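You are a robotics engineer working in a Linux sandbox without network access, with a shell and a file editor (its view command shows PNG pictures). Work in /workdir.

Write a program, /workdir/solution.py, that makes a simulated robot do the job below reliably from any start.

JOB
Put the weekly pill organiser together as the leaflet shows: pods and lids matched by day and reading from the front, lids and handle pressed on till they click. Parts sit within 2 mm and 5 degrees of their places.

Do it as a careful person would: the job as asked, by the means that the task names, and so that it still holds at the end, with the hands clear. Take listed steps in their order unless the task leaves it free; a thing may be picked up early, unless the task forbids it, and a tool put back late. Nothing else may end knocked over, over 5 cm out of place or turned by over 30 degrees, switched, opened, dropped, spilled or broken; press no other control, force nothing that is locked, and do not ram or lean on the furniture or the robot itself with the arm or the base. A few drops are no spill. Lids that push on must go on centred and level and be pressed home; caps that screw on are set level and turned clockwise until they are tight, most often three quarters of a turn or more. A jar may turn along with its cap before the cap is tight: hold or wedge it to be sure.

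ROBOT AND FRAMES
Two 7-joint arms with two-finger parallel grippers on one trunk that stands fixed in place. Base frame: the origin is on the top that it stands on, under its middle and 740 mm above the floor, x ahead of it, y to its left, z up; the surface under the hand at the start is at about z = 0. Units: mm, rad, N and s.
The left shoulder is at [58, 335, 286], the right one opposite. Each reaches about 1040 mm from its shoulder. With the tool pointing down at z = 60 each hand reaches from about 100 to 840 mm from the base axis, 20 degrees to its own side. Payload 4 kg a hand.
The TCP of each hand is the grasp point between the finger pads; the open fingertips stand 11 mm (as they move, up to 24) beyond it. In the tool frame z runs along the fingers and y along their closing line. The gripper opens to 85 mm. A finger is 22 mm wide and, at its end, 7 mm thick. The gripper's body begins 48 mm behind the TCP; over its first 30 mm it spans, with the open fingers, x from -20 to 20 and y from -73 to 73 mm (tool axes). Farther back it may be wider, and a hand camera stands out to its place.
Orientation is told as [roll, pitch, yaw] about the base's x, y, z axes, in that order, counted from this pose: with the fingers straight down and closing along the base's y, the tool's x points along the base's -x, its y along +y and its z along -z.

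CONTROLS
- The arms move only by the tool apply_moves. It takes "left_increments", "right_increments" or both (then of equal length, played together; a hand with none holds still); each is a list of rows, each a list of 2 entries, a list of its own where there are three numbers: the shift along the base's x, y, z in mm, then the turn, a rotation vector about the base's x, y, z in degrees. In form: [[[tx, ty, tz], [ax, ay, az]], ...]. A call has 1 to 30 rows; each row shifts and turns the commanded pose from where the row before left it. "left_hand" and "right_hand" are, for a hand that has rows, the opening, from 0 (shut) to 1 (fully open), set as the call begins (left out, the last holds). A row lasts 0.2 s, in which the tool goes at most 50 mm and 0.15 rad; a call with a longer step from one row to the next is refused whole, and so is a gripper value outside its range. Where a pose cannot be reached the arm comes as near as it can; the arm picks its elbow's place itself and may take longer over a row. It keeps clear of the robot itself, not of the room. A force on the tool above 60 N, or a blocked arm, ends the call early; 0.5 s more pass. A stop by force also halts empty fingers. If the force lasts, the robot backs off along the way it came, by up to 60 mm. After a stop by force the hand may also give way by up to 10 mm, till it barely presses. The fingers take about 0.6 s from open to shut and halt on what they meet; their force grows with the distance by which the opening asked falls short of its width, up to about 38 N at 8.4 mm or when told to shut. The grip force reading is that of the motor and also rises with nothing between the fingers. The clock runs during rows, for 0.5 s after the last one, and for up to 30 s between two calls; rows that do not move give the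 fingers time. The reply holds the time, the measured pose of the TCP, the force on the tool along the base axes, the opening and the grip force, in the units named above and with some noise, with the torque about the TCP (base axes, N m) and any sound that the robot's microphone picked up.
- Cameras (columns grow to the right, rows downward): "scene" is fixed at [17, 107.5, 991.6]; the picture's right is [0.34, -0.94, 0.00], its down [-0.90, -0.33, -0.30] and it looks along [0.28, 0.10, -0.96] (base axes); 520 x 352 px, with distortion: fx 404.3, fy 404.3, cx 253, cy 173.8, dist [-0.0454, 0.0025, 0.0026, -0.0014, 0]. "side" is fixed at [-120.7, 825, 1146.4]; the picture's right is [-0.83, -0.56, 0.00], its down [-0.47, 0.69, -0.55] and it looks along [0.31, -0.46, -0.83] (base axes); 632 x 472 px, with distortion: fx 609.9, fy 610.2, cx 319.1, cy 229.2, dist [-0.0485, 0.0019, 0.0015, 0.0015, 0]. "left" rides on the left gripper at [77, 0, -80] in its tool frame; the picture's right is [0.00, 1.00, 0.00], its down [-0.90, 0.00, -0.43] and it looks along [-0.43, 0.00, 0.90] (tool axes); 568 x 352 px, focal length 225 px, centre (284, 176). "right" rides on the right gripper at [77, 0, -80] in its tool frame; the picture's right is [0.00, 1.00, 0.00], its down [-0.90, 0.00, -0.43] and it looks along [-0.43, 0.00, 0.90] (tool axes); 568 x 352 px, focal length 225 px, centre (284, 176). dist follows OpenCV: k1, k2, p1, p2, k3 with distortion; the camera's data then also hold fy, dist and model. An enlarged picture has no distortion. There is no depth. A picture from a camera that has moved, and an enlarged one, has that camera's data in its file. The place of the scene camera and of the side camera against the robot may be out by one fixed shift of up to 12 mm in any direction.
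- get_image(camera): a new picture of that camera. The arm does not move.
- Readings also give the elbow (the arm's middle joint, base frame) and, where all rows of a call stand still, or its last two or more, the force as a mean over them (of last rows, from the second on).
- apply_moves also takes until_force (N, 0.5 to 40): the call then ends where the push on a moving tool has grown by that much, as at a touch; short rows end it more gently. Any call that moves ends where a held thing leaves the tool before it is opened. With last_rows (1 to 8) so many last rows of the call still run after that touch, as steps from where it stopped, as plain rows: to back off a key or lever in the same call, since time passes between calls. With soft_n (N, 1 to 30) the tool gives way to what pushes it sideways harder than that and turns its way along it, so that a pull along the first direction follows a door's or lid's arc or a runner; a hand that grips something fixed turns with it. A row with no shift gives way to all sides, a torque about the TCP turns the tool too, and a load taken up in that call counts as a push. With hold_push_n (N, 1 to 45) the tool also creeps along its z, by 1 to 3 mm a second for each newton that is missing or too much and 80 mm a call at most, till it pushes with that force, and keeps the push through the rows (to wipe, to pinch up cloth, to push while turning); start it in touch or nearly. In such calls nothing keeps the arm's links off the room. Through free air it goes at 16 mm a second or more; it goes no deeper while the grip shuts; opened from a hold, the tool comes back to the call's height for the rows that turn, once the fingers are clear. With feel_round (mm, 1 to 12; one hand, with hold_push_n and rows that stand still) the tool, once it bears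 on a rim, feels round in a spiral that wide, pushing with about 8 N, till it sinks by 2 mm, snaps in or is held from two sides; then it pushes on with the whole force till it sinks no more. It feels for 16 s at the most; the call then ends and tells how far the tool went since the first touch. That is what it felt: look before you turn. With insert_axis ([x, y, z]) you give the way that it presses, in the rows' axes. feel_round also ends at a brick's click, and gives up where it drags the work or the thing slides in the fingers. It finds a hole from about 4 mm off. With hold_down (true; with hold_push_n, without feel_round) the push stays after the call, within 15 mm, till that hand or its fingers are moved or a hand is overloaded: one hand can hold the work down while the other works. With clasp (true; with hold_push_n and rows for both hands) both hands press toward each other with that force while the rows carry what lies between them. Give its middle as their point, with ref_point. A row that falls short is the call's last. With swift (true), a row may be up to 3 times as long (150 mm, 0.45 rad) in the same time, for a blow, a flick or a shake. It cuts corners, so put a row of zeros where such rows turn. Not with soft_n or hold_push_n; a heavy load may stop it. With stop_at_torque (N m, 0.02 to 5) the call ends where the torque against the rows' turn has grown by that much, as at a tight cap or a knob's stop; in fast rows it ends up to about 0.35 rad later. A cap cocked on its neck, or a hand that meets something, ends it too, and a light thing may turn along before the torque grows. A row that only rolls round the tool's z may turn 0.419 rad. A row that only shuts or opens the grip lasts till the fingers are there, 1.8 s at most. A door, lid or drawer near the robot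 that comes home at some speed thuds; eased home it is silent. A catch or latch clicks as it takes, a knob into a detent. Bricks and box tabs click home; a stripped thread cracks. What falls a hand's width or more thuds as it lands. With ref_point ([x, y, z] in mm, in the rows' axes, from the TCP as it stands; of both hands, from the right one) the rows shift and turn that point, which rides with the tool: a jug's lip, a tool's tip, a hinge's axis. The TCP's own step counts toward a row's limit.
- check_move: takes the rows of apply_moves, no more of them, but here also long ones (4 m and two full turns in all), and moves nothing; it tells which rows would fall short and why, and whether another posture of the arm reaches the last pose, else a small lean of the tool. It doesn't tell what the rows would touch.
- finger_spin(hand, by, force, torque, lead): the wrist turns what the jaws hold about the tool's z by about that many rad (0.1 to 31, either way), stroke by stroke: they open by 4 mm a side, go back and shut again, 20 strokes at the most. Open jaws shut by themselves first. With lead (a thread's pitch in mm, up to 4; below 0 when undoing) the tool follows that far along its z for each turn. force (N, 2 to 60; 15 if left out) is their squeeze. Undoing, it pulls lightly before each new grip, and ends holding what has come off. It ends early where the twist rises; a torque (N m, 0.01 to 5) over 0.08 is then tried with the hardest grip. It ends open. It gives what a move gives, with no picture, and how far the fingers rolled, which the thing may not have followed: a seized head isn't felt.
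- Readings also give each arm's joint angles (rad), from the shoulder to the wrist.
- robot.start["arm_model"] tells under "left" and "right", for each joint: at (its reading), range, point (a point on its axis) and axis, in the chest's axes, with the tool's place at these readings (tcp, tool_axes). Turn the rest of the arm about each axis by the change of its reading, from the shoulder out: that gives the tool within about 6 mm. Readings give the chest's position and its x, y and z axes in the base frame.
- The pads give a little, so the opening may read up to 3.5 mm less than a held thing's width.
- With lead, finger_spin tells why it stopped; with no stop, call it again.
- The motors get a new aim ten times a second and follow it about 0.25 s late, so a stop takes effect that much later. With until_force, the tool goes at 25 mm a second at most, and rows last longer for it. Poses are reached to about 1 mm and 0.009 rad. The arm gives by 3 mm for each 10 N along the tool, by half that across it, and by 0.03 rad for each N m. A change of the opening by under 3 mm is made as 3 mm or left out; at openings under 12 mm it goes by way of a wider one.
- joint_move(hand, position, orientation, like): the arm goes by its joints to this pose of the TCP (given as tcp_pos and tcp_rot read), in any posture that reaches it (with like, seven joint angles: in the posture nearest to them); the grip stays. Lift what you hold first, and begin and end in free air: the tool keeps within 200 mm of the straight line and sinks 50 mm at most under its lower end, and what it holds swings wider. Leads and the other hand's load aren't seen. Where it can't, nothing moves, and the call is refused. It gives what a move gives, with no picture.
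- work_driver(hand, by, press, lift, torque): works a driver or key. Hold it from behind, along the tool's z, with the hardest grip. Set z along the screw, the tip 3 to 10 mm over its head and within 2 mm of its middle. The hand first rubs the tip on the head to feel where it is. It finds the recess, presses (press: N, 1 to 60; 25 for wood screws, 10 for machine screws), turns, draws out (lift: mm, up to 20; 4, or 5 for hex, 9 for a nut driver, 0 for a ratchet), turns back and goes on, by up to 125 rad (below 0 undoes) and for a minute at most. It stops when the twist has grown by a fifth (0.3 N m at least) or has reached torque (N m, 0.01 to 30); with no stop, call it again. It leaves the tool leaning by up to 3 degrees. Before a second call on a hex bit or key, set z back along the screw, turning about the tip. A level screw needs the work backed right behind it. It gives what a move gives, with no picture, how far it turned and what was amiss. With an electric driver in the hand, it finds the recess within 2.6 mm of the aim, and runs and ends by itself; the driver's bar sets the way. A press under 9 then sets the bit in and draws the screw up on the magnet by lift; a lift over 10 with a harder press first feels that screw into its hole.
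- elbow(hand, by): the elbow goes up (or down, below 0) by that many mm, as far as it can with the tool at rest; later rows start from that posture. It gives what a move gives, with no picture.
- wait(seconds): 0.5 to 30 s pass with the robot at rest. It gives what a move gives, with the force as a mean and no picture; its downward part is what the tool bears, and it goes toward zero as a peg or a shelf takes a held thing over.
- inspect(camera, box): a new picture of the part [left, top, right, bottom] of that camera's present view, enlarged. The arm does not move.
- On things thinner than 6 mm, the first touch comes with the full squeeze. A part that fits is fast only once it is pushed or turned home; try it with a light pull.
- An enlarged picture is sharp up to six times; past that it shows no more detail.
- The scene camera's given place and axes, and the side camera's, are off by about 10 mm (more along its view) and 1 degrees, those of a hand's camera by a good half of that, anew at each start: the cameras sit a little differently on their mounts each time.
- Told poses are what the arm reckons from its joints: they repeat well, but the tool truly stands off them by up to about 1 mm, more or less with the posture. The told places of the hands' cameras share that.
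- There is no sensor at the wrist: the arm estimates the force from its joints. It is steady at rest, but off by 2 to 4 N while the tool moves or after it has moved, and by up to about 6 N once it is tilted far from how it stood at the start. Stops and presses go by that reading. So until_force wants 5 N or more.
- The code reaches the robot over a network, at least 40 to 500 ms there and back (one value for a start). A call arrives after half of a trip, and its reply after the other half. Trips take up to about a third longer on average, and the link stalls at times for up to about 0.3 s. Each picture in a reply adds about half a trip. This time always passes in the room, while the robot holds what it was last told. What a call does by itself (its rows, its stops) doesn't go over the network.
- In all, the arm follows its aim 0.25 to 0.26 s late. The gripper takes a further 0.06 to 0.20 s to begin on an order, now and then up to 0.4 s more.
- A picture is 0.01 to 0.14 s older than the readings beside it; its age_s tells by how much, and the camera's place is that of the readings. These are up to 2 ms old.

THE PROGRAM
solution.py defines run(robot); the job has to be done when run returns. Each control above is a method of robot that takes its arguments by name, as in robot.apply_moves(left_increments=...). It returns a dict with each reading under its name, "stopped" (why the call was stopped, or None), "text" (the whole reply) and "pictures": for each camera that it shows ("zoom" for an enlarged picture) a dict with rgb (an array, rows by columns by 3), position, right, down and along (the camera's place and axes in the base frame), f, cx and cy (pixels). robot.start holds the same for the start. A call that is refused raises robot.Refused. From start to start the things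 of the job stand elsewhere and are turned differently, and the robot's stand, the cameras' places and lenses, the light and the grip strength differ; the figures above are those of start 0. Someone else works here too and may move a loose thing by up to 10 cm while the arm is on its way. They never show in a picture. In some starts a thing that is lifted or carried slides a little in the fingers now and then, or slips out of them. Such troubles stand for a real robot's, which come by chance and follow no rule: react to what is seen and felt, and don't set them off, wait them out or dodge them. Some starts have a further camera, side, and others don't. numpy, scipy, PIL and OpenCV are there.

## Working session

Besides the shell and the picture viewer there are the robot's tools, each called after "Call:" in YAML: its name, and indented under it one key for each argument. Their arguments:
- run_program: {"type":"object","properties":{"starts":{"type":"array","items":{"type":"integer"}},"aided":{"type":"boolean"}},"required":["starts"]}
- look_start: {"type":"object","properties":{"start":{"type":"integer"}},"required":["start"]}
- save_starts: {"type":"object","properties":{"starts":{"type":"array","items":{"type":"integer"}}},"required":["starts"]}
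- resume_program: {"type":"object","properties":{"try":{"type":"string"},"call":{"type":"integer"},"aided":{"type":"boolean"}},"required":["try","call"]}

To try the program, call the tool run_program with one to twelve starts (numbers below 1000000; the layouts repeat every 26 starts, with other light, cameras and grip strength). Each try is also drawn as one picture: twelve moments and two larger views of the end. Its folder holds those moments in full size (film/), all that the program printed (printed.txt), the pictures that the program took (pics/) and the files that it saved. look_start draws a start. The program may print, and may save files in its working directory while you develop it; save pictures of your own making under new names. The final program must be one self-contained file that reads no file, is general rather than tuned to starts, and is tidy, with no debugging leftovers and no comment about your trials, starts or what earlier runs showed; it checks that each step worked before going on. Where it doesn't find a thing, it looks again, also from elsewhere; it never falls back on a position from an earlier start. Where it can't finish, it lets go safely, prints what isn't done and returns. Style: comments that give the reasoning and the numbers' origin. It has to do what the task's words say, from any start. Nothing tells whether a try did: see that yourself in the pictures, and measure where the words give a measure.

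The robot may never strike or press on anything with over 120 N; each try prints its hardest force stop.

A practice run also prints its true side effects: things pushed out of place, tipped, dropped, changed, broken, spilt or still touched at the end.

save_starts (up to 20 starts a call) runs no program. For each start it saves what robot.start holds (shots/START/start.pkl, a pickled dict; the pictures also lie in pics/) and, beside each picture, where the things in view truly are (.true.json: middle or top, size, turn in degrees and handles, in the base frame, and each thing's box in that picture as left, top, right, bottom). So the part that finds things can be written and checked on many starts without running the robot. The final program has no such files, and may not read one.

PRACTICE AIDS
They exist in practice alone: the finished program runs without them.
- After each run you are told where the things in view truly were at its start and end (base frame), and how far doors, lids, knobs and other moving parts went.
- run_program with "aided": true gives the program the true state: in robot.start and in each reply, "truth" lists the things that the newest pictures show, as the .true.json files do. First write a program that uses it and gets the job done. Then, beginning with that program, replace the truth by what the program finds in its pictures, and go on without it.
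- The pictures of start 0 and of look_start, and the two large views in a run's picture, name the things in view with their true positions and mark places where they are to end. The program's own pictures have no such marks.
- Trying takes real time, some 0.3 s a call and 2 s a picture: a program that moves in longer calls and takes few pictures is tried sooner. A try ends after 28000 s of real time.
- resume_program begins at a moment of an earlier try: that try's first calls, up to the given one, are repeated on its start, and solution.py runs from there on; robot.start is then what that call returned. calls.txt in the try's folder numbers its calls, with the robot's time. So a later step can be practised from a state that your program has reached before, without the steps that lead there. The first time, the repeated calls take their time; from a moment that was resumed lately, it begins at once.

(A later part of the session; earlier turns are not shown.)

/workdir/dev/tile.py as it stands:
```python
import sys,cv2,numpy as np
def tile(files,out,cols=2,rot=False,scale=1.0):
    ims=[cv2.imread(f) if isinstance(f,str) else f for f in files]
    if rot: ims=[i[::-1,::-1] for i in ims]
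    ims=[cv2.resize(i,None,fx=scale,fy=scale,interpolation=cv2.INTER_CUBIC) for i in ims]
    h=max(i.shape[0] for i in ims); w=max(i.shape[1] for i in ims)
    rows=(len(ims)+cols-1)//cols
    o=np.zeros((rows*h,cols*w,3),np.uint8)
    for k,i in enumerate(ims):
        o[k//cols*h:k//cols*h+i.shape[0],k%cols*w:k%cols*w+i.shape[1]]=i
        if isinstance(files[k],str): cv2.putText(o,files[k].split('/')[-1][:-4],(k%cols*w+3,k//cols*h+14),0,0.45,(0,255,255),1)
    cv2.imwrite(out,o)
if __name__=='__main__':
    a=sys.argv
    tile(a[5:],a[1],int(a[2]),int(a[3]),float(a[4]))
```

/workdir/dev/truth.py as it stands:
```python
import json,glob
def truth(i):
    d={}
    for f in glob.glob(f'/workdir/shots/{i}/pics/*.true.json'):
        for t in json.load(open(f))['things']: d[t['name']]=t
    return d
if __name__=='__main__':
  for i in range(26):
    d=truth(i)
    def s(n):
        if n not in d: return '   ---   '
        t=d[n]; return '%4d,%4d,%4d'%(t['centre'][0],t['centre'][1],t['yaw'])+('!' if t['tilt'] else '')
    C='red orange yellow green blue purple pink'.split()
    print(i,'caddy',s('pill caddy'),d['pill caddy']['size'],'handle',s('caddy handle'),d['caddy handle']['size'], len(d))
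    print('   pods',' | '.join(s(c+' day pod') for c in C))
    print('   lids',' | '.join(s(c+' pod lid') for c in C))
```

```bash
cd /workdir; R=runs/007_start14; python3 dev/tile.py dev/a.png 3 0 .9 $R/pics/000_side.png $R/pics/000_right.png $(ls $R/pics/*right.png | sed -n '2,7p') $(ls $R/film/* | sed -n 8p); python3 - <<'E'
import pickle
log,t=pickle.load(open('/workdir/runs/007_start14/survey.pkl','rb'))
for p in log:
    if p['cam']=='right' and p['tag']=='survey': print(p['tool'][:3,3],p['position'])
E
```

```text
[330.7 -99.9 329.7] [252.4 -96.7 407.9]
[479.1 -60.8 329.4] [555.4 -60.1 408.3]
[ 280.2 -151.   329.7] [ 356.1 -151.3  409.4]
[ 274.9 -347.6  330.4] [ 275.6 -269.1  410.4]
[ 288.1 -313.8  336.9] [ 320.6 -248.   419.1]
[ 271.1 -329.1  338. ] [ 332.9 -286.6  418.8]
```

View /workdir/dev/a.png

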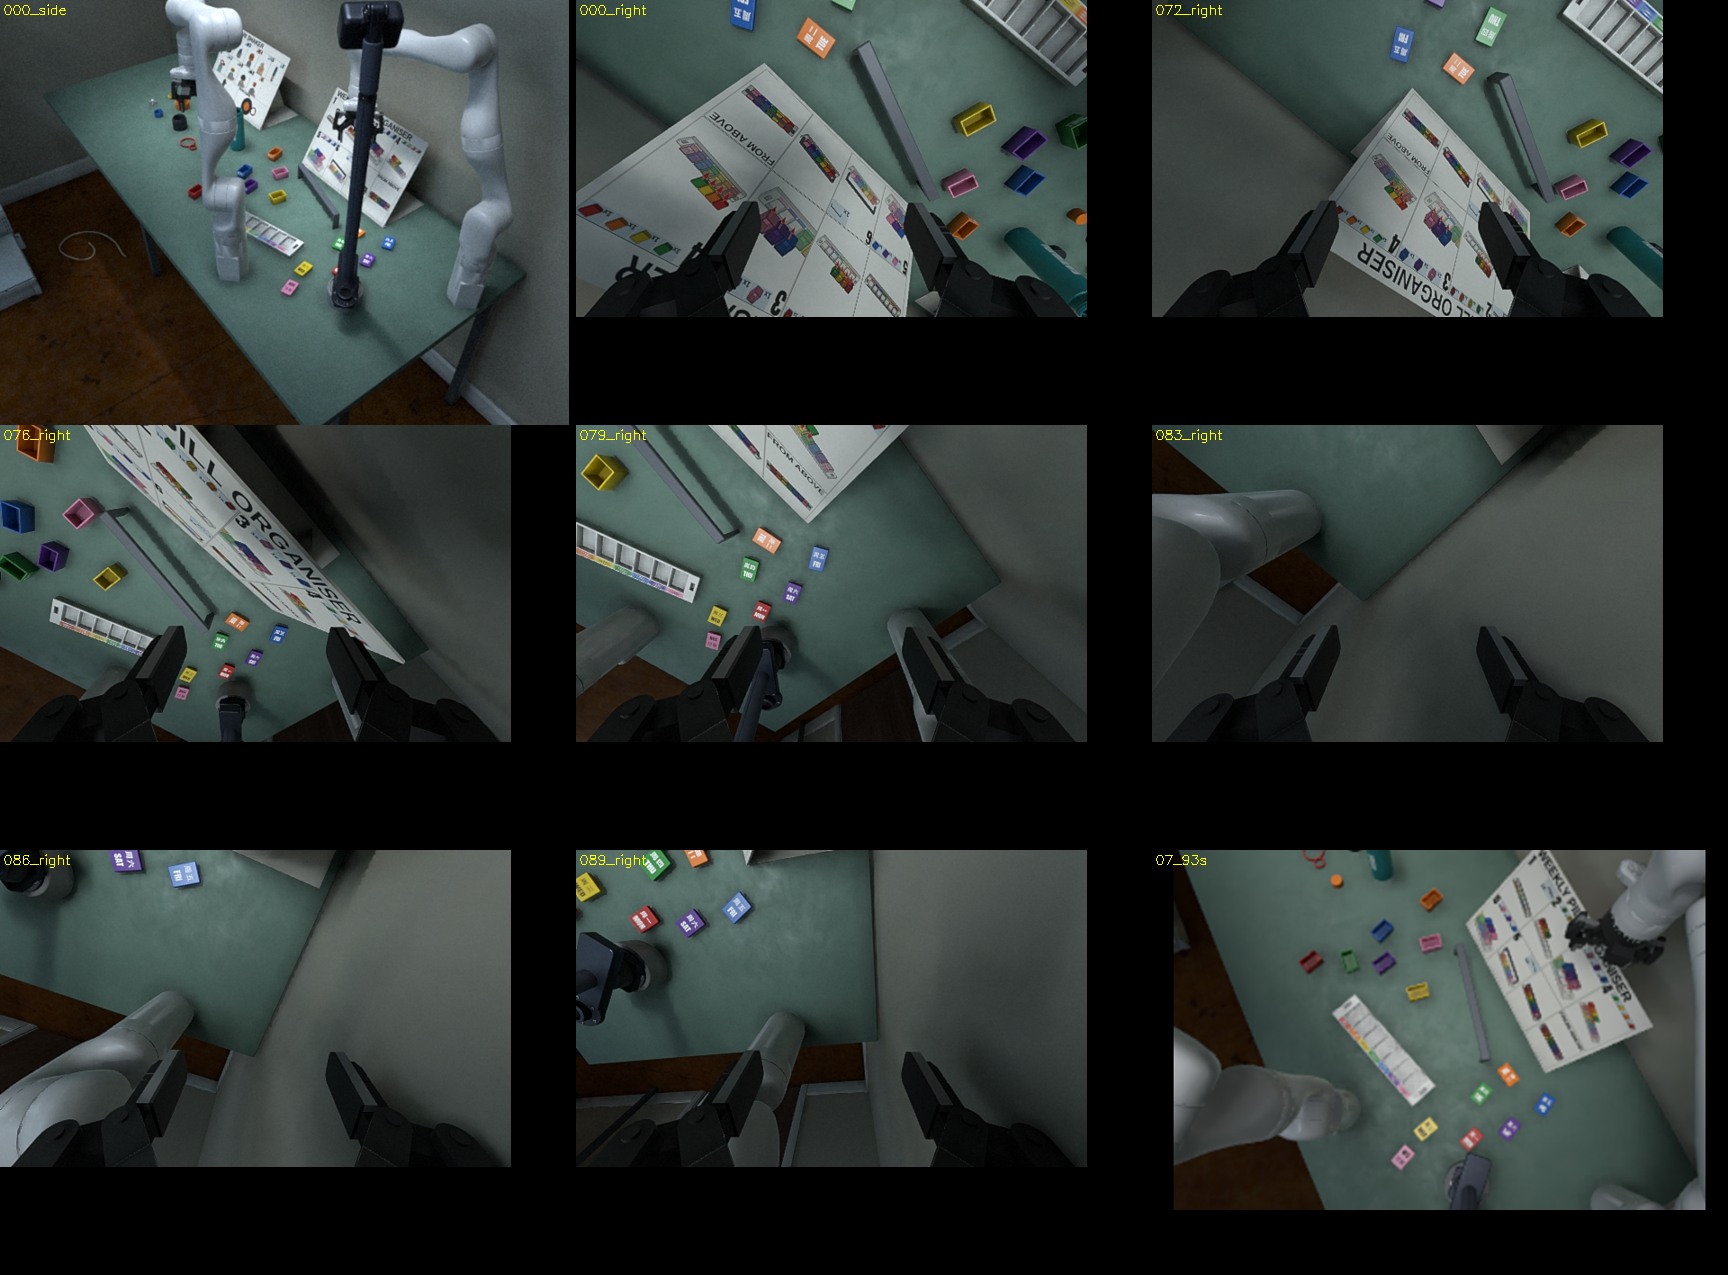

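```bash
cd /workdir
cat > dev/col.py <<'E'
import pickle,glob,numpy as np,cv2,sys
sys.path.insert(0,'dev')
from truth import truth
from tile import tile
np.set_printoptions(precision=2,suppress=True,linewidth=190)
C='red orange yellow green blue purple pink'.split()
def proj(p,P):
    q=(np.array(P)-p['position'])@np.array([p['right'],p['down'],p['along']]).T; return q[...,:2]/q[...,2:]*p['f']+[p['cx'],p['cy']]
sets=[]
for i in range(26):
    s=pickle.load(open(f'shots/{i}/start.pkl','rb'))
    for c in('left','right'): sets.append((s['pictures'][c],truth(i)))
for f in glob.glob('runs/007*/survey.pkl'):
    log,t=pickle.load(open(f,'rb')); sets+=[(p,t) for p in log]
plot=np.zeros((900,900,3),np.uint8)+30
def ch(rgb):
    rgb=rgb.astype(float); s=rgb.sum(-1)+12
    return np.stack([(2*rgb[...,0]-rgb[...,1]-rgb[...,2])/2/s,(rgb[...,1]-rgb[...,2])*.866/s],-1)
col=dict(zip(C,[(0,0,255),(0,140,255),(0,255,255),(0,255,0),(255,100,0),(200,0,140),(200,150,255)]))
for p,T in sets:
    im=cv2.GaussianBlur(p['rgb'],(0,0),.8)
    for n,t in T.items():
        a=np.radians(t['yaw']); R=np.array([[np.cos(a),np.sin(a),0],[-np.sin(a),np.cos(a),0],[0,0,1]])
        if 'pod'==n[-3:]: pts=[[x,y,0] for x in(-6,6) for y in(-12,0,12)]; k=col[n.split()[0]]
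        elif 'lid' in n and p['f']>500: pts=[[x,y,6] for x in(-6,6) for y in(-19,19)]; k=col[n.split()[0]]
        elif 'handle' in n: pts=[[x,0,30] for x in range(-90,91,30)]; k=(255,255,0)
        elif 'caddy' in n: pts=[[x,6,0] for x in range(-108,109,36)]; k=(255,255,255)
        else: pts=[[x,0,-7] for x in(-35,35)]; k=(110,130,110)
        for u,v in proj(p,np.array(pts)@R+t['centre']):
            if 3<u<565 and 3<v<(210 if p['f']<300 else 349):
                c=ch(im[int(v),int(u)]); cv2.circle(plot,(int(400+c[0]*600),int(450-c[1]*600)),1,k,-1)
for r in (.1,.2,.3,.4): cv2.circle(plot,(400,450),int(r*600),(90,90,90),1)
for a in range(0,360,30): cv2.putText(plot,str(a),(int(390+380*np.cos(np.radians(a))),int(455-380*np.sin(np.radians(a)))),0,.45,(200,200,200))
cv2.imwrite('dev/a.png',plot)
E
python3 dev/col.py
```

```text
(no output)
```

View /workdir/dev/a.png

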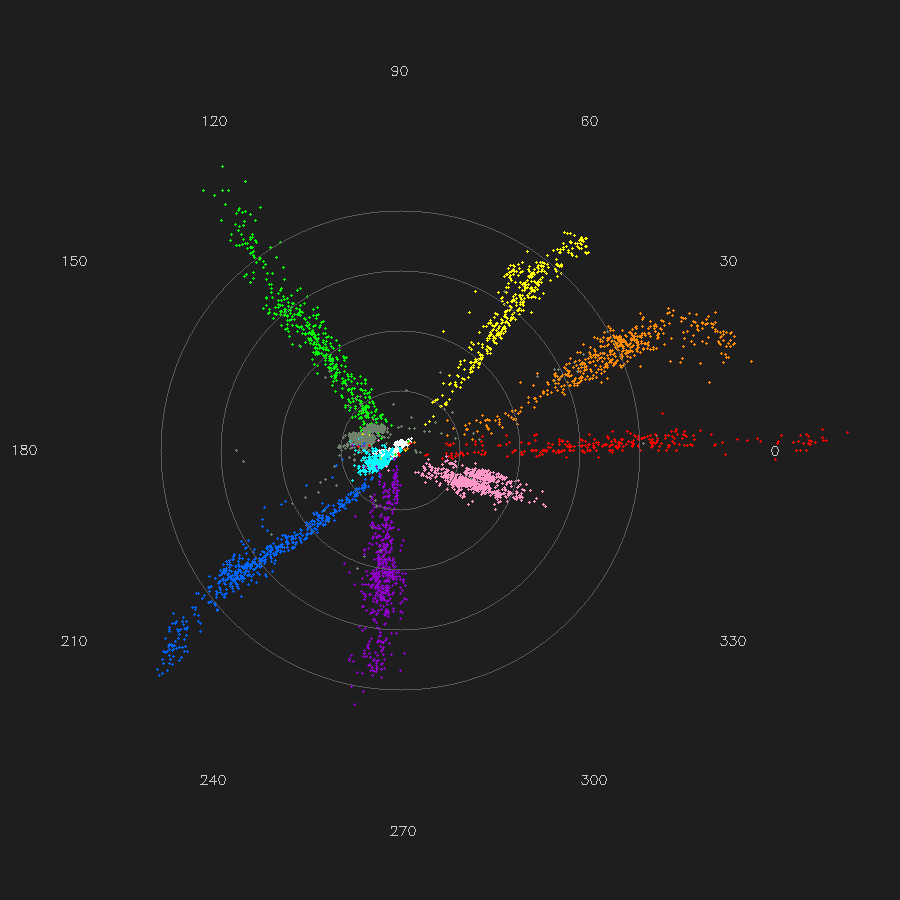

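```bash
cd /workdir; ls; ls dev dev/src runs; cat dev/src/10_base.py dev/src/50_arm.py
```

```text
dev
pics
runs
shots
solution.py
start0
dev:
a.png
b.png
col.py
explib.py
geo1.py
m0.png
m1.png
m2.png
mont.py
src
tile.py
truth.py

dev/src:
10_base.py
50_arm.py

runs:
003_start0
004_start16
005_start16
006_start16
007_start1
007_start10
007_start14
007_start15
007_start2
007_start21
"""Puts the weekly pill organiser together: pods, then lids, then the handle.

The hand cameras survey the table and are calibrated on the caddy. Each part is
found by its colour and shape, its front is read from its print, and its pose is
fitted to its edges. Just before it goes in, the part and its place are measured
in one picture, so that what is left of the camera's and the arm's errors
cancels. Depth, the click and a last picture tell whether it is home.

Units are mm, rad and N. A pose is a 4 x 4 matrix in the base frame.
"""
import itertools
from functools import cached_property, lru_cache

import cv2
import numpy as np
from scipy import ndimage
from scipy.spatial.transform import Rotation

DEG = np.pi / 180
X, Y, Z = np.eye(3)


class Trouble(Exception):
    """A step did not work; the message says what was seen or felt."""


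# ------------------------------------------------------------------ geometry

def unit(v):
    return v / np.maximum(np.linalg.norm(v, axis=-1, keepdims=True), 1e-9)


def wrap(angle):
    return (angle + np.pi) % (2 * np.pi) - np.pi


def turn(rotvec):
    return cv2.Rodrigues(np.array(rotvec, float))[0]


def rotvec_of(matrix):
    return Rotation.from_matrix(matrix[:3, :3]).as_rotvec()


def frame(position=(0, 0, 0), rotation=np.eye(3)):
    pose = np.eye(4)
    pose[:3, :3], pose[:3, 3] = rotation, position
    return pose


def flat(x, y, z=0.0, yaw=0.0):
    return frame((x, y, z), turn(yaw * Z))


def inverse(pose):
    return frame(-pose[:3, :3].T @ pose[:3, 3], pose[:3, :3].T)


def apply(pose, points):
    return np.asarray(points) @ pose[:3, :3].T + pose[:3, 3]


def shifted(pose, by):
    return frame(pose[:3, 3] + by, pose[:3, :3])


def yaw_of(pose):
    return np.arctan2(pose[1, 0], pose[0, 0])


def gap(a, b):
    """The distance and the angle between two poses."""
    return np.linalg.norm(a[:3, 3] - b[:3, 3]), np.linalg.norm(rotvec_of(inverse(a) @ b))


def grid(*axes):
    """All combinations of the axes' values, with the coordinates last."""
    return np.stack(np.meshgrid(*axes, indexing="ij"), -1).astype(float)


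def box(x, y, z):
    """A box as its low and high corner; a single number is a half width."""
    return np.array([(-s, s) if np.isscalar(s) else sorted(s) for s in (x, y, z)], float).T


def corners(block):
    return grid(*block.T).reshape(-1, 3)


def box_distance(block, points):
    """Distance of points from a box, negative inside it."""
    out = np.maximum(block[0] - points, points - block[1])
    return np.linalg.norm(np.maximum(out, 0), axis=-1) + np.minimum(out.max(-1), 0)


def first_hit(pose, blocks, eye, points, grow=0.0):
    """Where the rays from the eye meet the boxes: 1 at the point, inf if never."""
    back = inverse(pose)
    start = apply(back, eye)
    rays = apply(back, points) - start
    rays[rays == 0] = 1e-9
    nearest = np.full(len(rays), np.inf)
    for low, high in blocks:
        a, b = (low - grow - start) / rays, (high + grow - start) / rays
        enter, leave = np.minimum(a, b).max(1), np.maximum(a, b).min(1)
        nearest = np.where((enter < leave) & (leave > 0), np.minimum(nearest, enter), nearest)
    return nearest


# ---------------------------------------------------------------------- arms

DOWN = np.diag([-1.0, 1.0, -1.0])  # the tool's axes at roll = pitch = yaw = 0
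ROW_SHIFT, ROW_TURN, MAX_ROWS = 45, 0.14, 30  # just inside the limits of apply_moves
STILL = [[0.0, 0.0, 0.0], [0.0, 0.0, 0.0]]
# Shoulder to wrist: the elbow folds to 243 mm and stretches to 735 mm.
REACH = (255, 712)
MAX_TWIST = 160 * DEG  # the last joint ends at 175 degrees


def upright(x, y, z, yaw):
    """The tool pointing down."""
    return frame((x, y, z), turn(yaw * Z) @ DOWN)


def lean_and_yaw(pose):
    """Splits the tool's orientation into a yaw and the lean that follows it."""
    axis = np.cross(-Z, pose[:3, 2])
    lean = unit(axis) * np.arctan2(np.linalg.norm(axis), -pose[2, 2])
    return lean, yaw_of(turn(-lean) @ pose[:3, :3] @ DOWN)


def rows_along(poses, step=ROW_SHIFT, angle=ROW_TURN):
    """The rows that lead from the first pose through the others."""
    rows = []
    for a, b in zip(poses, poses[1:]):
        shift, spin = b[:3, 3] - a[:3, 3], rotvec_of(b[:3, :3] @ a[:3, :3].T)
        n = int(np.ceil(max(np.linalg.norm(shift) / step, np.linalg.norm(spin) / angle) - 1e-4))
        rows += [[(shift / n).tolist(), (spin / n / DEG).tolist()] for _ in range(n)]
    return rows


class Arm:
    """One arm: its readings, its commanded pose and its reach."""

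    def __init__(self, robot, readings, name):
        self.robot, self.readings, self.name = robot, readings, name
        model = robot.start["arm_model"][name]
        chest = frame(readings["chest position"], np.array(readings["chest axes"]).T)
        joints = apply(chest, model["point"])
        self.shoulder = np.r_[joints[0, :2], joints[1, 2]]
        self.side = np.sign(self.shoulder[1])
        self.upper = np.linalg.norm(joints[3] - joints[1])
        self.fore = np.linalg.norm(joints[5] - joints[3])
        self.hand = np.linalg.norm(apply(chest, model["tcp"]) - joints[5])
        self.last_axis = np.sign(np.dot(model["axis"][6], model["tool_axes"][2]))
        self.aim = self.pose  # rows add to the commanded pose, not to the measured one
        self.camera_error = np.eye(4)  # the camera's true pose in its told frame
        self.load = None  # the part in the fingers
        self.hold = None  # its pose in the tool's frame

    @property
    def pose(self):
        angles = self.readings[self.name + "_tcp_rot"]
        return frame(self.readings[self.name + "_tcp_pos"],
                     Rotation.from_euler("xyz", angles).as_matrix() @ DOWN)

    @property
    def opening(self):
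        return self.readings[self.name + "_width"]

    def wrist(self, pose):
        """The wrist's centre, counted from the shoulder."""
        return pose[:3, 3] - self.hand * pose[:3, 2] - self.shoulder

    def twist(self, pose):
        """The last joint's angle with the elbow up; 0 with the camera outward."""
        wrist = self.wrist(pose)
        span = np.clip(np.linalg.norm(wrist), *REACH)
        ahead = unit(wrist)
        along = (self.upper ** 2 - self.fore ** 2 + span ** 2) / (2 * span)
        elbow = along * ahead + np.sqrt(self.upper ** 2 - along ** 2) * unit(Z - ahead[2] * ahead)
        forearm = pose[:3, :3].T @ (wrist - elbow)
        return np.arctan2(forearm[1], forearm[0])

    def reaches(self, pose):
        return (REACH[0] <= np.linalg.norm(self.wrist(pose)) <= REACH[1]
                and abs(self.twist(pose)) <= MAX_TWIST)

    def sweep(self, start, goal):
        """Poses from start to goal that stay in reach and never overwind the wrist."""
        (lean0, yaw0), (lean1, yaw1) = lean_and_yaw(start), lean_and_yaw(goal)
        bearing0, bearing1 = (np.arctan2(*self.wrist(p)[1::-1]) for p in (start, goal))
        # With the elbow swung aside the twist can pass half a turn; the joint tells which way.
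        joint = -self.last_axis * self.readings[self.name + "_joint angles"][6]
        twist0 = joint + wrap(self.twist(start) - joint)
        rough = self.twist(goal) - twist0 + bearing1 - bearing0
        spin = rough + wrap(yaw1 - yaw0 - rough)
        shift = goal[:3, 3] - start[:3, 3]
        n = int(max(np.linalg.norm(shift) / ROW_SHIFT,
                    np.hypot(spin, np.linalg.norm(lean1 - lean0)) / ROW_TURN) * 1.15) + 1
        poses = []
        for s in np.arange(1, n) / n:
            lean = turn(lean0 + s * (lean1 - lean0))
            position = start[:3, 3] + s * shift
            wrist = self.wrist(frame(position, lean @ DOWN))
            radius = np.hypot(*wrist[:2])
            limits = np.sqrt(np.maximum(np.square(REACH) - wrist[2] ** 2, 120 ** 2))
            position[:2] += unit(wrist[:2]) * (np.clip(radius, *limits) - radius)
            detour = np.arctan2(wrist[1], wrist[0]) - bearing0 - s * (bearing1 - bearing0)
            poses.append(frame(position, lean @ turn((yaw0 + s * spin + detour) * Z) @ DOWN))
        return poses + [goal]

    def allows(self, poses):
        """Asks the robot whether it can follow the poses, clear of itself."""
        if len(poses) > MAX_ROWS:
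            poses = [poses[i] for i in np.linspace(0, len(poses) - 3, MAX_ROWS - 2, dtype=int)
                     ] + poses[-2:]
        rows = rows_along([self.aim] + poses, 1000, np.pi) or [STILL]
        try:
            reply = self.robot.check_move(**{self.name + "_increments": rows})
        except self.robot.Refused:
            return False
        return "would fall short" not in reply["text"]

    def play(self, rows, **options):
        """Runs rows, keeps track of the commanded pose and returns the last reply."""
        for first in range(0, len(rows), MAX_ROWS):
            batch = rows[first:first + MAX_ROWS]
            reply = self.robot.apply_moves(**{self.name + "_increments": batch}, **options)
            self.readings.update(reply)
            for shift, spin in batch:
                self.aim = frame(self.aim[:3, 3] + shift,
                                 turn(np.array(spin) * DEG) @ self.aim[:3, :3])
            cut = reply["stopped"] or "out of reach" in reply["text"]
            if "on the row's line" in reply["text"]:
                way = unit(np.array(batch[0][0]))
                self.aim = shifted(self.aim, way * (way @ (self.pose - self.aim)[:3, 3]))
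            elif cut or "hold_push_n" in options:
                self.aim = self.pose
            if cut:
                break
        return reply

    def follow(self, poses, step=ROW_SHIFT):
        """Moves through free air along the poses."""
        reply = self.play(rows_along([self.aim] + poses, step) + [STILL])
        distance, angle = gap(self.pose, poses[-1])
        if distance > 1.2 or angle > 0.012:  # more than the arm's own scatter
            self.aim = self.pose
        if reply["stopped"] or distance > 6 or angle > 3 * DEG:
            raise Trouble(f"the {self.name} hand stopped {distance:.0f} mm short")

    def touch(self, goal, force=7):
        """Moves slowly toward the goal; tells whether it met something on the way."""
        rows = rows_along([self.aim, goal], 4) or [STILL]
        return bool(self.play(rows, until_force=force)["stopped"])

    def set_opening(self, width):
        self.play([STILL], **{self.name + "_hand": float(np.clip(width / 85, 0, 1))})
```

```bash
cd /workdir; cat solution.py | sed -n 250,500p; cat dev/geo1.py; cat dev/truth.py; cat dev/tile.py
```

```text
        if reply["stopped"] or distance > 6 or angle > 3 * DEG:
            raise Trouble(f"the {self.name} hand stopped {distance:.0f} mm short")

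    def touch(self, goal, force=7):
        """Moves slowly toward the goal; tells whether it met something on the way."""
        rows = rows_along([self.aim, goal], 4) or [STILL]
        return bool(self.play(rows, until_force=force)["stopped"])

    def set_opening(self, width):
        self.play([STILL], **{self.name + "_hand": float(np.clip(width / 85, 0, 1))})

import pickle
def run(robot):
    rd=dict(robot.start); arms=[Arm(robot,rd,n) for n in('left','right')]
    truth={t['name']:t for t in robot.start['truth']}; log=[]
    def pic(a,tag,box=None):
        r=robot.get_image(camera=a.name) if box is None else robot.inspect(camera=a.name,box=box)
        p=dict(list(r['pictures'].values())[0]); p.update(cam=a.name,tag=tag,tool=a.pose,opening=a.opening); log.append(p)
        for t in r['truth']: truth[t['name']]=t
    def go(a,T):
        ps=a.sweep(a.aim,T); ok=a.allows(ps)
        if ok:
            try: a.follow(ps)
            except Trouble as e: print(e)
        print(a.name,T[:3,3].round(),ok,round(a.twist(a.pose),2),rd[a.name+'_joint angles'],rd[a.name+'_elbow'][2])
        return ok
    def park(a): go(a,upright(130,a.side*640,320,np.pi+a.side*77*DEG))
    park(arms[1])
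    for a in arms:
        s=a.side
        for x,y,yaw in ((330,100,0),(480,60,180),(280,150,180),(300,400,90),(460,420,205),(260,600,260)):
            if go(a,upright(x,s*y,330,s*yaw*DEG)): pic(a,'survey')
        c=truth['pill caddy']
        for k in range(4):
            T=upright(*c['centre'][:2],205,(c['yaw']+90*k)*DEG); T=shifted(T,-15*T[:3,0])
            if a.reaches(T) and go(a,T): pic(a,'calib')
        for n,t in list(truth.items()):
            if n.endswith('pod' if s>0 else 'lid'):
                for f in (0,180):
                    T=upright(*t['centre'][:2],205,(t['yaw']+f)*DEG); T=shifted(T,10*T[:3,0]+(110*T[:3,1]*np.sign(-T[1,1]*.5-T[0,1]*(T[0,3]-330)/200) if s>0 else 0))
                    if a.reaches(T) and T[0,3]+77*T[0,0]<540 and go(a,T):
                        q=apply(inverse(T),t['centre'])-[77,0,-80]; d=q@[-.43,0,.9026]; u=284+225*q[1]/d; v=176+225*(q@[-.9026,0,-.43])/d
                        pic(a,n,[int(u-57),int(v-35),int(u+57),int(v+35)]); break
        go(a,shifted(a.aim,110*Z)); park(a)
    pickle.dump((log,truth),open('survey.pkl','wb'))
    print('\n'*2500)
import pickle,numpy as np,cv2,sys
sys.path.insert(0,'dev')
from tile import tile
from scipy.spatial.transform import Rotation as Rot
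from scipy.optimize import least_squares
from scipy.ndimage import map_coordinates, gaussian_filter1d
np.set_printoptions(precision=3,suppress=True,linewidth=170)
L=pickle.load(open('runs/004_start16/exp1.pkl','rb'))
print(L[0]['keys'])
for p in L[:4]+L[-3:]:
    h=p['cam'];r=p['reading']
    R=Rot.from_euler('xyz',r[h+'_tcp_rot']).as_matrix()@np.diag([-1,1,-1.])
    print(h,R.T@(p['position']-r[h+'_tcp_pos']),R.T@p['along'],R.T@p['right'],p['f'],p['cx'],p['cy'])
def proj(p,d,P):
    A=np.array([p['right'],p['down'],p['along']]); 
    q=(P-p['position'])@A.T
    q=Rot.from_rotvec(np.radians(d[3:6])).inv().apply(q-d[:3])
    return q[:,:2]/q[:,2:]*p['f']*(1+d[6])+[p['cx']+d[7],p['cy']+d[8]]
names='pitch lw ly0 ly1 hx hy0 hy1 sx0 sx1 sy0 sy1 bw by0 by1'.split()
g0=np.array([36,16,-33.25,-21.7,148,-36,36,133.6,142.4,-4.4,16.4,16.5,-19.5,31.5])
def edges(g):
    pitch,lw,ly0,ly1,hx,hy0,hy1,sx0,sx1,sy0,sy1,bw,by0,by1=g
    E=[]; hy0=-hy1
    def rect(x0,x1,y0,y1,kind,n,m):
        c=np.array([[x0,y0,17],[x1,y0,17],[x1,y1,17],[x0,y1,17]])
        for i in range(4):
            a,b=c[i],c[(i+1)%4]; k=n if i%2==0 else m
            t=(b-a)/np.linalg.norm(b-a)
            for s in (np.arange(k)+1)/(k+1): E.append((*(a+s*(b-a)),*t,kind))
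    for i in range(7):
        x=(i-3)*pitch; rect(x-lw,x+lw,ly0,ly1,0,8,4); rect(x-bw,x+bw,by0,by1,3,6,8)
    rect(-hx,hx,hy0,hy1,1,60,20)
    rect(sx0,sx1,sy0,sy1,2,3,6);rect(-sx1,-sx0,sy0,sy1,2,3,6)
    E=np.array(E); return E[:,:3],E[:,3:6],E[:,6].astype(int)
V=[p for p in L if p['tag']=='caddy']
def world(c,P): return Rot.from_euler('z',c[2],degrees=True).apply(P)+[c[0],c[1],c[3]]
x=np.r_[np.zeros(7),-.5,-.5,250,24,-90,0,g0,np.zeros(6*len(V))]
def dd(x,i):
    d=x[:9].copy(); d[:6]+=x[27+6*i:33+6*i]; return d
for it,rng in enumerate([7,3,1.5,1,.8,.8,.8]):
    P,T,K=edges(x[13:27]); obs=[]
    for i,p in enumerate(V):
        W=world(x[9:13],P); u=proj(p,dd(x,i),W); t=proj(p,dd(x,i),world(x[9:13],P+T))-u; sc=np.median(np.linalg.norm(t,axis=1)); t/=np.linalg.norm(t,axis=1)[:,None]
        n=np.c_[-t[:,1],t[:,0]] # outward
        r=max(rng*sc,1.25); s=np.arange(-r-2,r+2.01,.25)
        im=p['rgb'].astype(float); f=im.min(2)
        xy=u[:,None]+s[None,:,None]*n[:,None]
        pr=map_coordinates(f,[xy[...,1],xy[...,0]],order=1)
        g=gaussian_filter1d(pr,2,axis=1,order=1)*np.where(K==1,-1,1)[:,None]
        j=g[:,8:-8].argmax(1)+8
        ok=(xy[...,0].min(1)>1)&(xy[...,0].max(1)<566)&(xy[...,1].min(1)>1)&(xy[...,1].max(1)<350)&(g.max(1)>1)
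        if it<3 or sc<2.5: ok&=K<=1
        if it>=2 and i in (5,7,9,11,13,8,10,12): ok&=~((K==1)&(abs(P[:,1])>35.5)&(n[:,1]<0))
        a=np.arange(len(j)); off=np.clip(.5*(g[a,j-1]-g[a,j+1])/np.minimum(g[a,j-1]-2*g[a,j]+g[a,j+1],-1e-6),-.5,.5)*.25
        if it<1: ok&=K==1
        obs.append((ok,(u+(s[j]+off)[:,None]*n)[ok],n[ok],sc))
    free=list(range(6))+[9,10,11]
    if it>=2: free+=[14,15,16,17,19,20,21,22,23,24,25,26]
    if it>=4: free+=list(range(27,len(x)))+([6,7,8,12] if it==6 else [])
    def res(v,split=False):
        y=x.copy(); y[free]=v; P,_,_=edges(y[13:27]); W=world(y[9:13],P)
        R=[((proj(p,dd(y,i),W[o[0]])-o[1])*o[2]).sum(1) for i,(p,o) in enumerate(zip(V,obs))]
        return R if split else np.r_[np.concatenate(R),(y[27:].reshape(-1,6)/[.5,.5,.5,.1,.1,.1]).ravel()*.5]
    so=least_squares(res,x[free],loss='soft_l1',f_scale=.5,max_nfev=15); x[free]=so.x
    if it>=5: print(dict(zip(names,x[13:27].round(2).tolist()))); print(x[27:].reshape(-1,6))
    print(it,x[:9],x[9:13],np.array([np.median(abs(r)) for r in res(so.x,True)]))
#(names,x[13:27].round(2).tolist()))); print(x[27:].reshape(-1,6))
# rectified zooms
out=[]
for i,p in enumerate(V):
    if p['f']>300:
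        P,T,K=edges(x[13:27]); im=cv2.resize(p['rgb'][:,:,::-1],None,fx=2,fy=2,interpolation=cv2.INTER_CUBIC)
        for u in proj(p,dd(x,i),world(x[9:13],P)): cv2.circle(im,tuple(np.round(u*2+.5).astype(int).tolist()),1,(255,0,255),-1)
        for z,col in ((3,(0,0,255)),(5,(0,255,255)),(7,(0,255,0)),(9,(255,0,0))):
          Q=P[K>=2].copy(); Q[:,2]=z
          for u in proj(p,dd(x,i),world(x[9:13],Q)): cv2.circle(im,tuple(np.round(u*2+.5).astype(int).tolist()),1,col,-1)
        out.append(im)
tile(out[::2],'dev/a.png',1)
import json,glob
def truth(i):
    d={}
    for f in glob.glob(f'/workdir/shots/{i}/pics/*.true.json'):
        for t in json.load(open(f))['things']: d[t['name']]=t
    return d
if __name__=='__main__':
  for i in range(26):
    d=truth(i)
    def s(n):
        if n not in d: return '   ---   '
        t=d[n]; return '%4d,%4d,%4d'%(t['centre'][0],t['centre'][1],t['yaw'])+('!' if t['tilt'] else '')
    C='red orange yellow green blue purple pink'.split()
    print(i,'caddy',s('pill caddy'),d['pill caddy']['size'],'handle',s('caddy handle'),d['caddy handle']['size'], len(d))
    print('   pods',' | '.join(s(c+' day pod') for c in C))
    print('   lids',' | '.join(s(c+' pod lid') for c in C))
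import sys,cv2,numpy as np
def tile(files,out,cols=2,rot=False,scale=1.0):
    ims=[cv2.imread(f) if isinstance(f,str) else f for f in files]
    if rot: ims=[i[::-1,::-1] for i in ims]
    ims=[cv2.resize(i,None,fx=scale,fy=scale,interpolation=cv2.INTER_CUBIC) for i in ims]
    h=max(i.shape[0] for i in ims); w=max(i.shape[1] for i in ims)
    rows=(len(ims)+cols-1)//cols
    o=np.zeros((rows*h,cols*w,3),np.uint8)
    for k,i in enumerate(ims):
        o[k//cols*h:k//cols*h+i.shape[0],k%cols*w:k%cols*w+i.shape[1]]=i
        if isinstance(files[k],str): cv2.putText(o,files[k].split('/')[-1][:-4],(k%cols*w+3,k//cols*h+14),0,0.45,(0,255,255),1)
    cv2.imwrite(out,o)
if __name__=='__main__':
    a=sys.argv
    tile(a[5:],a[1],int(a[2]),int(a[3]),float(a[4]))
```

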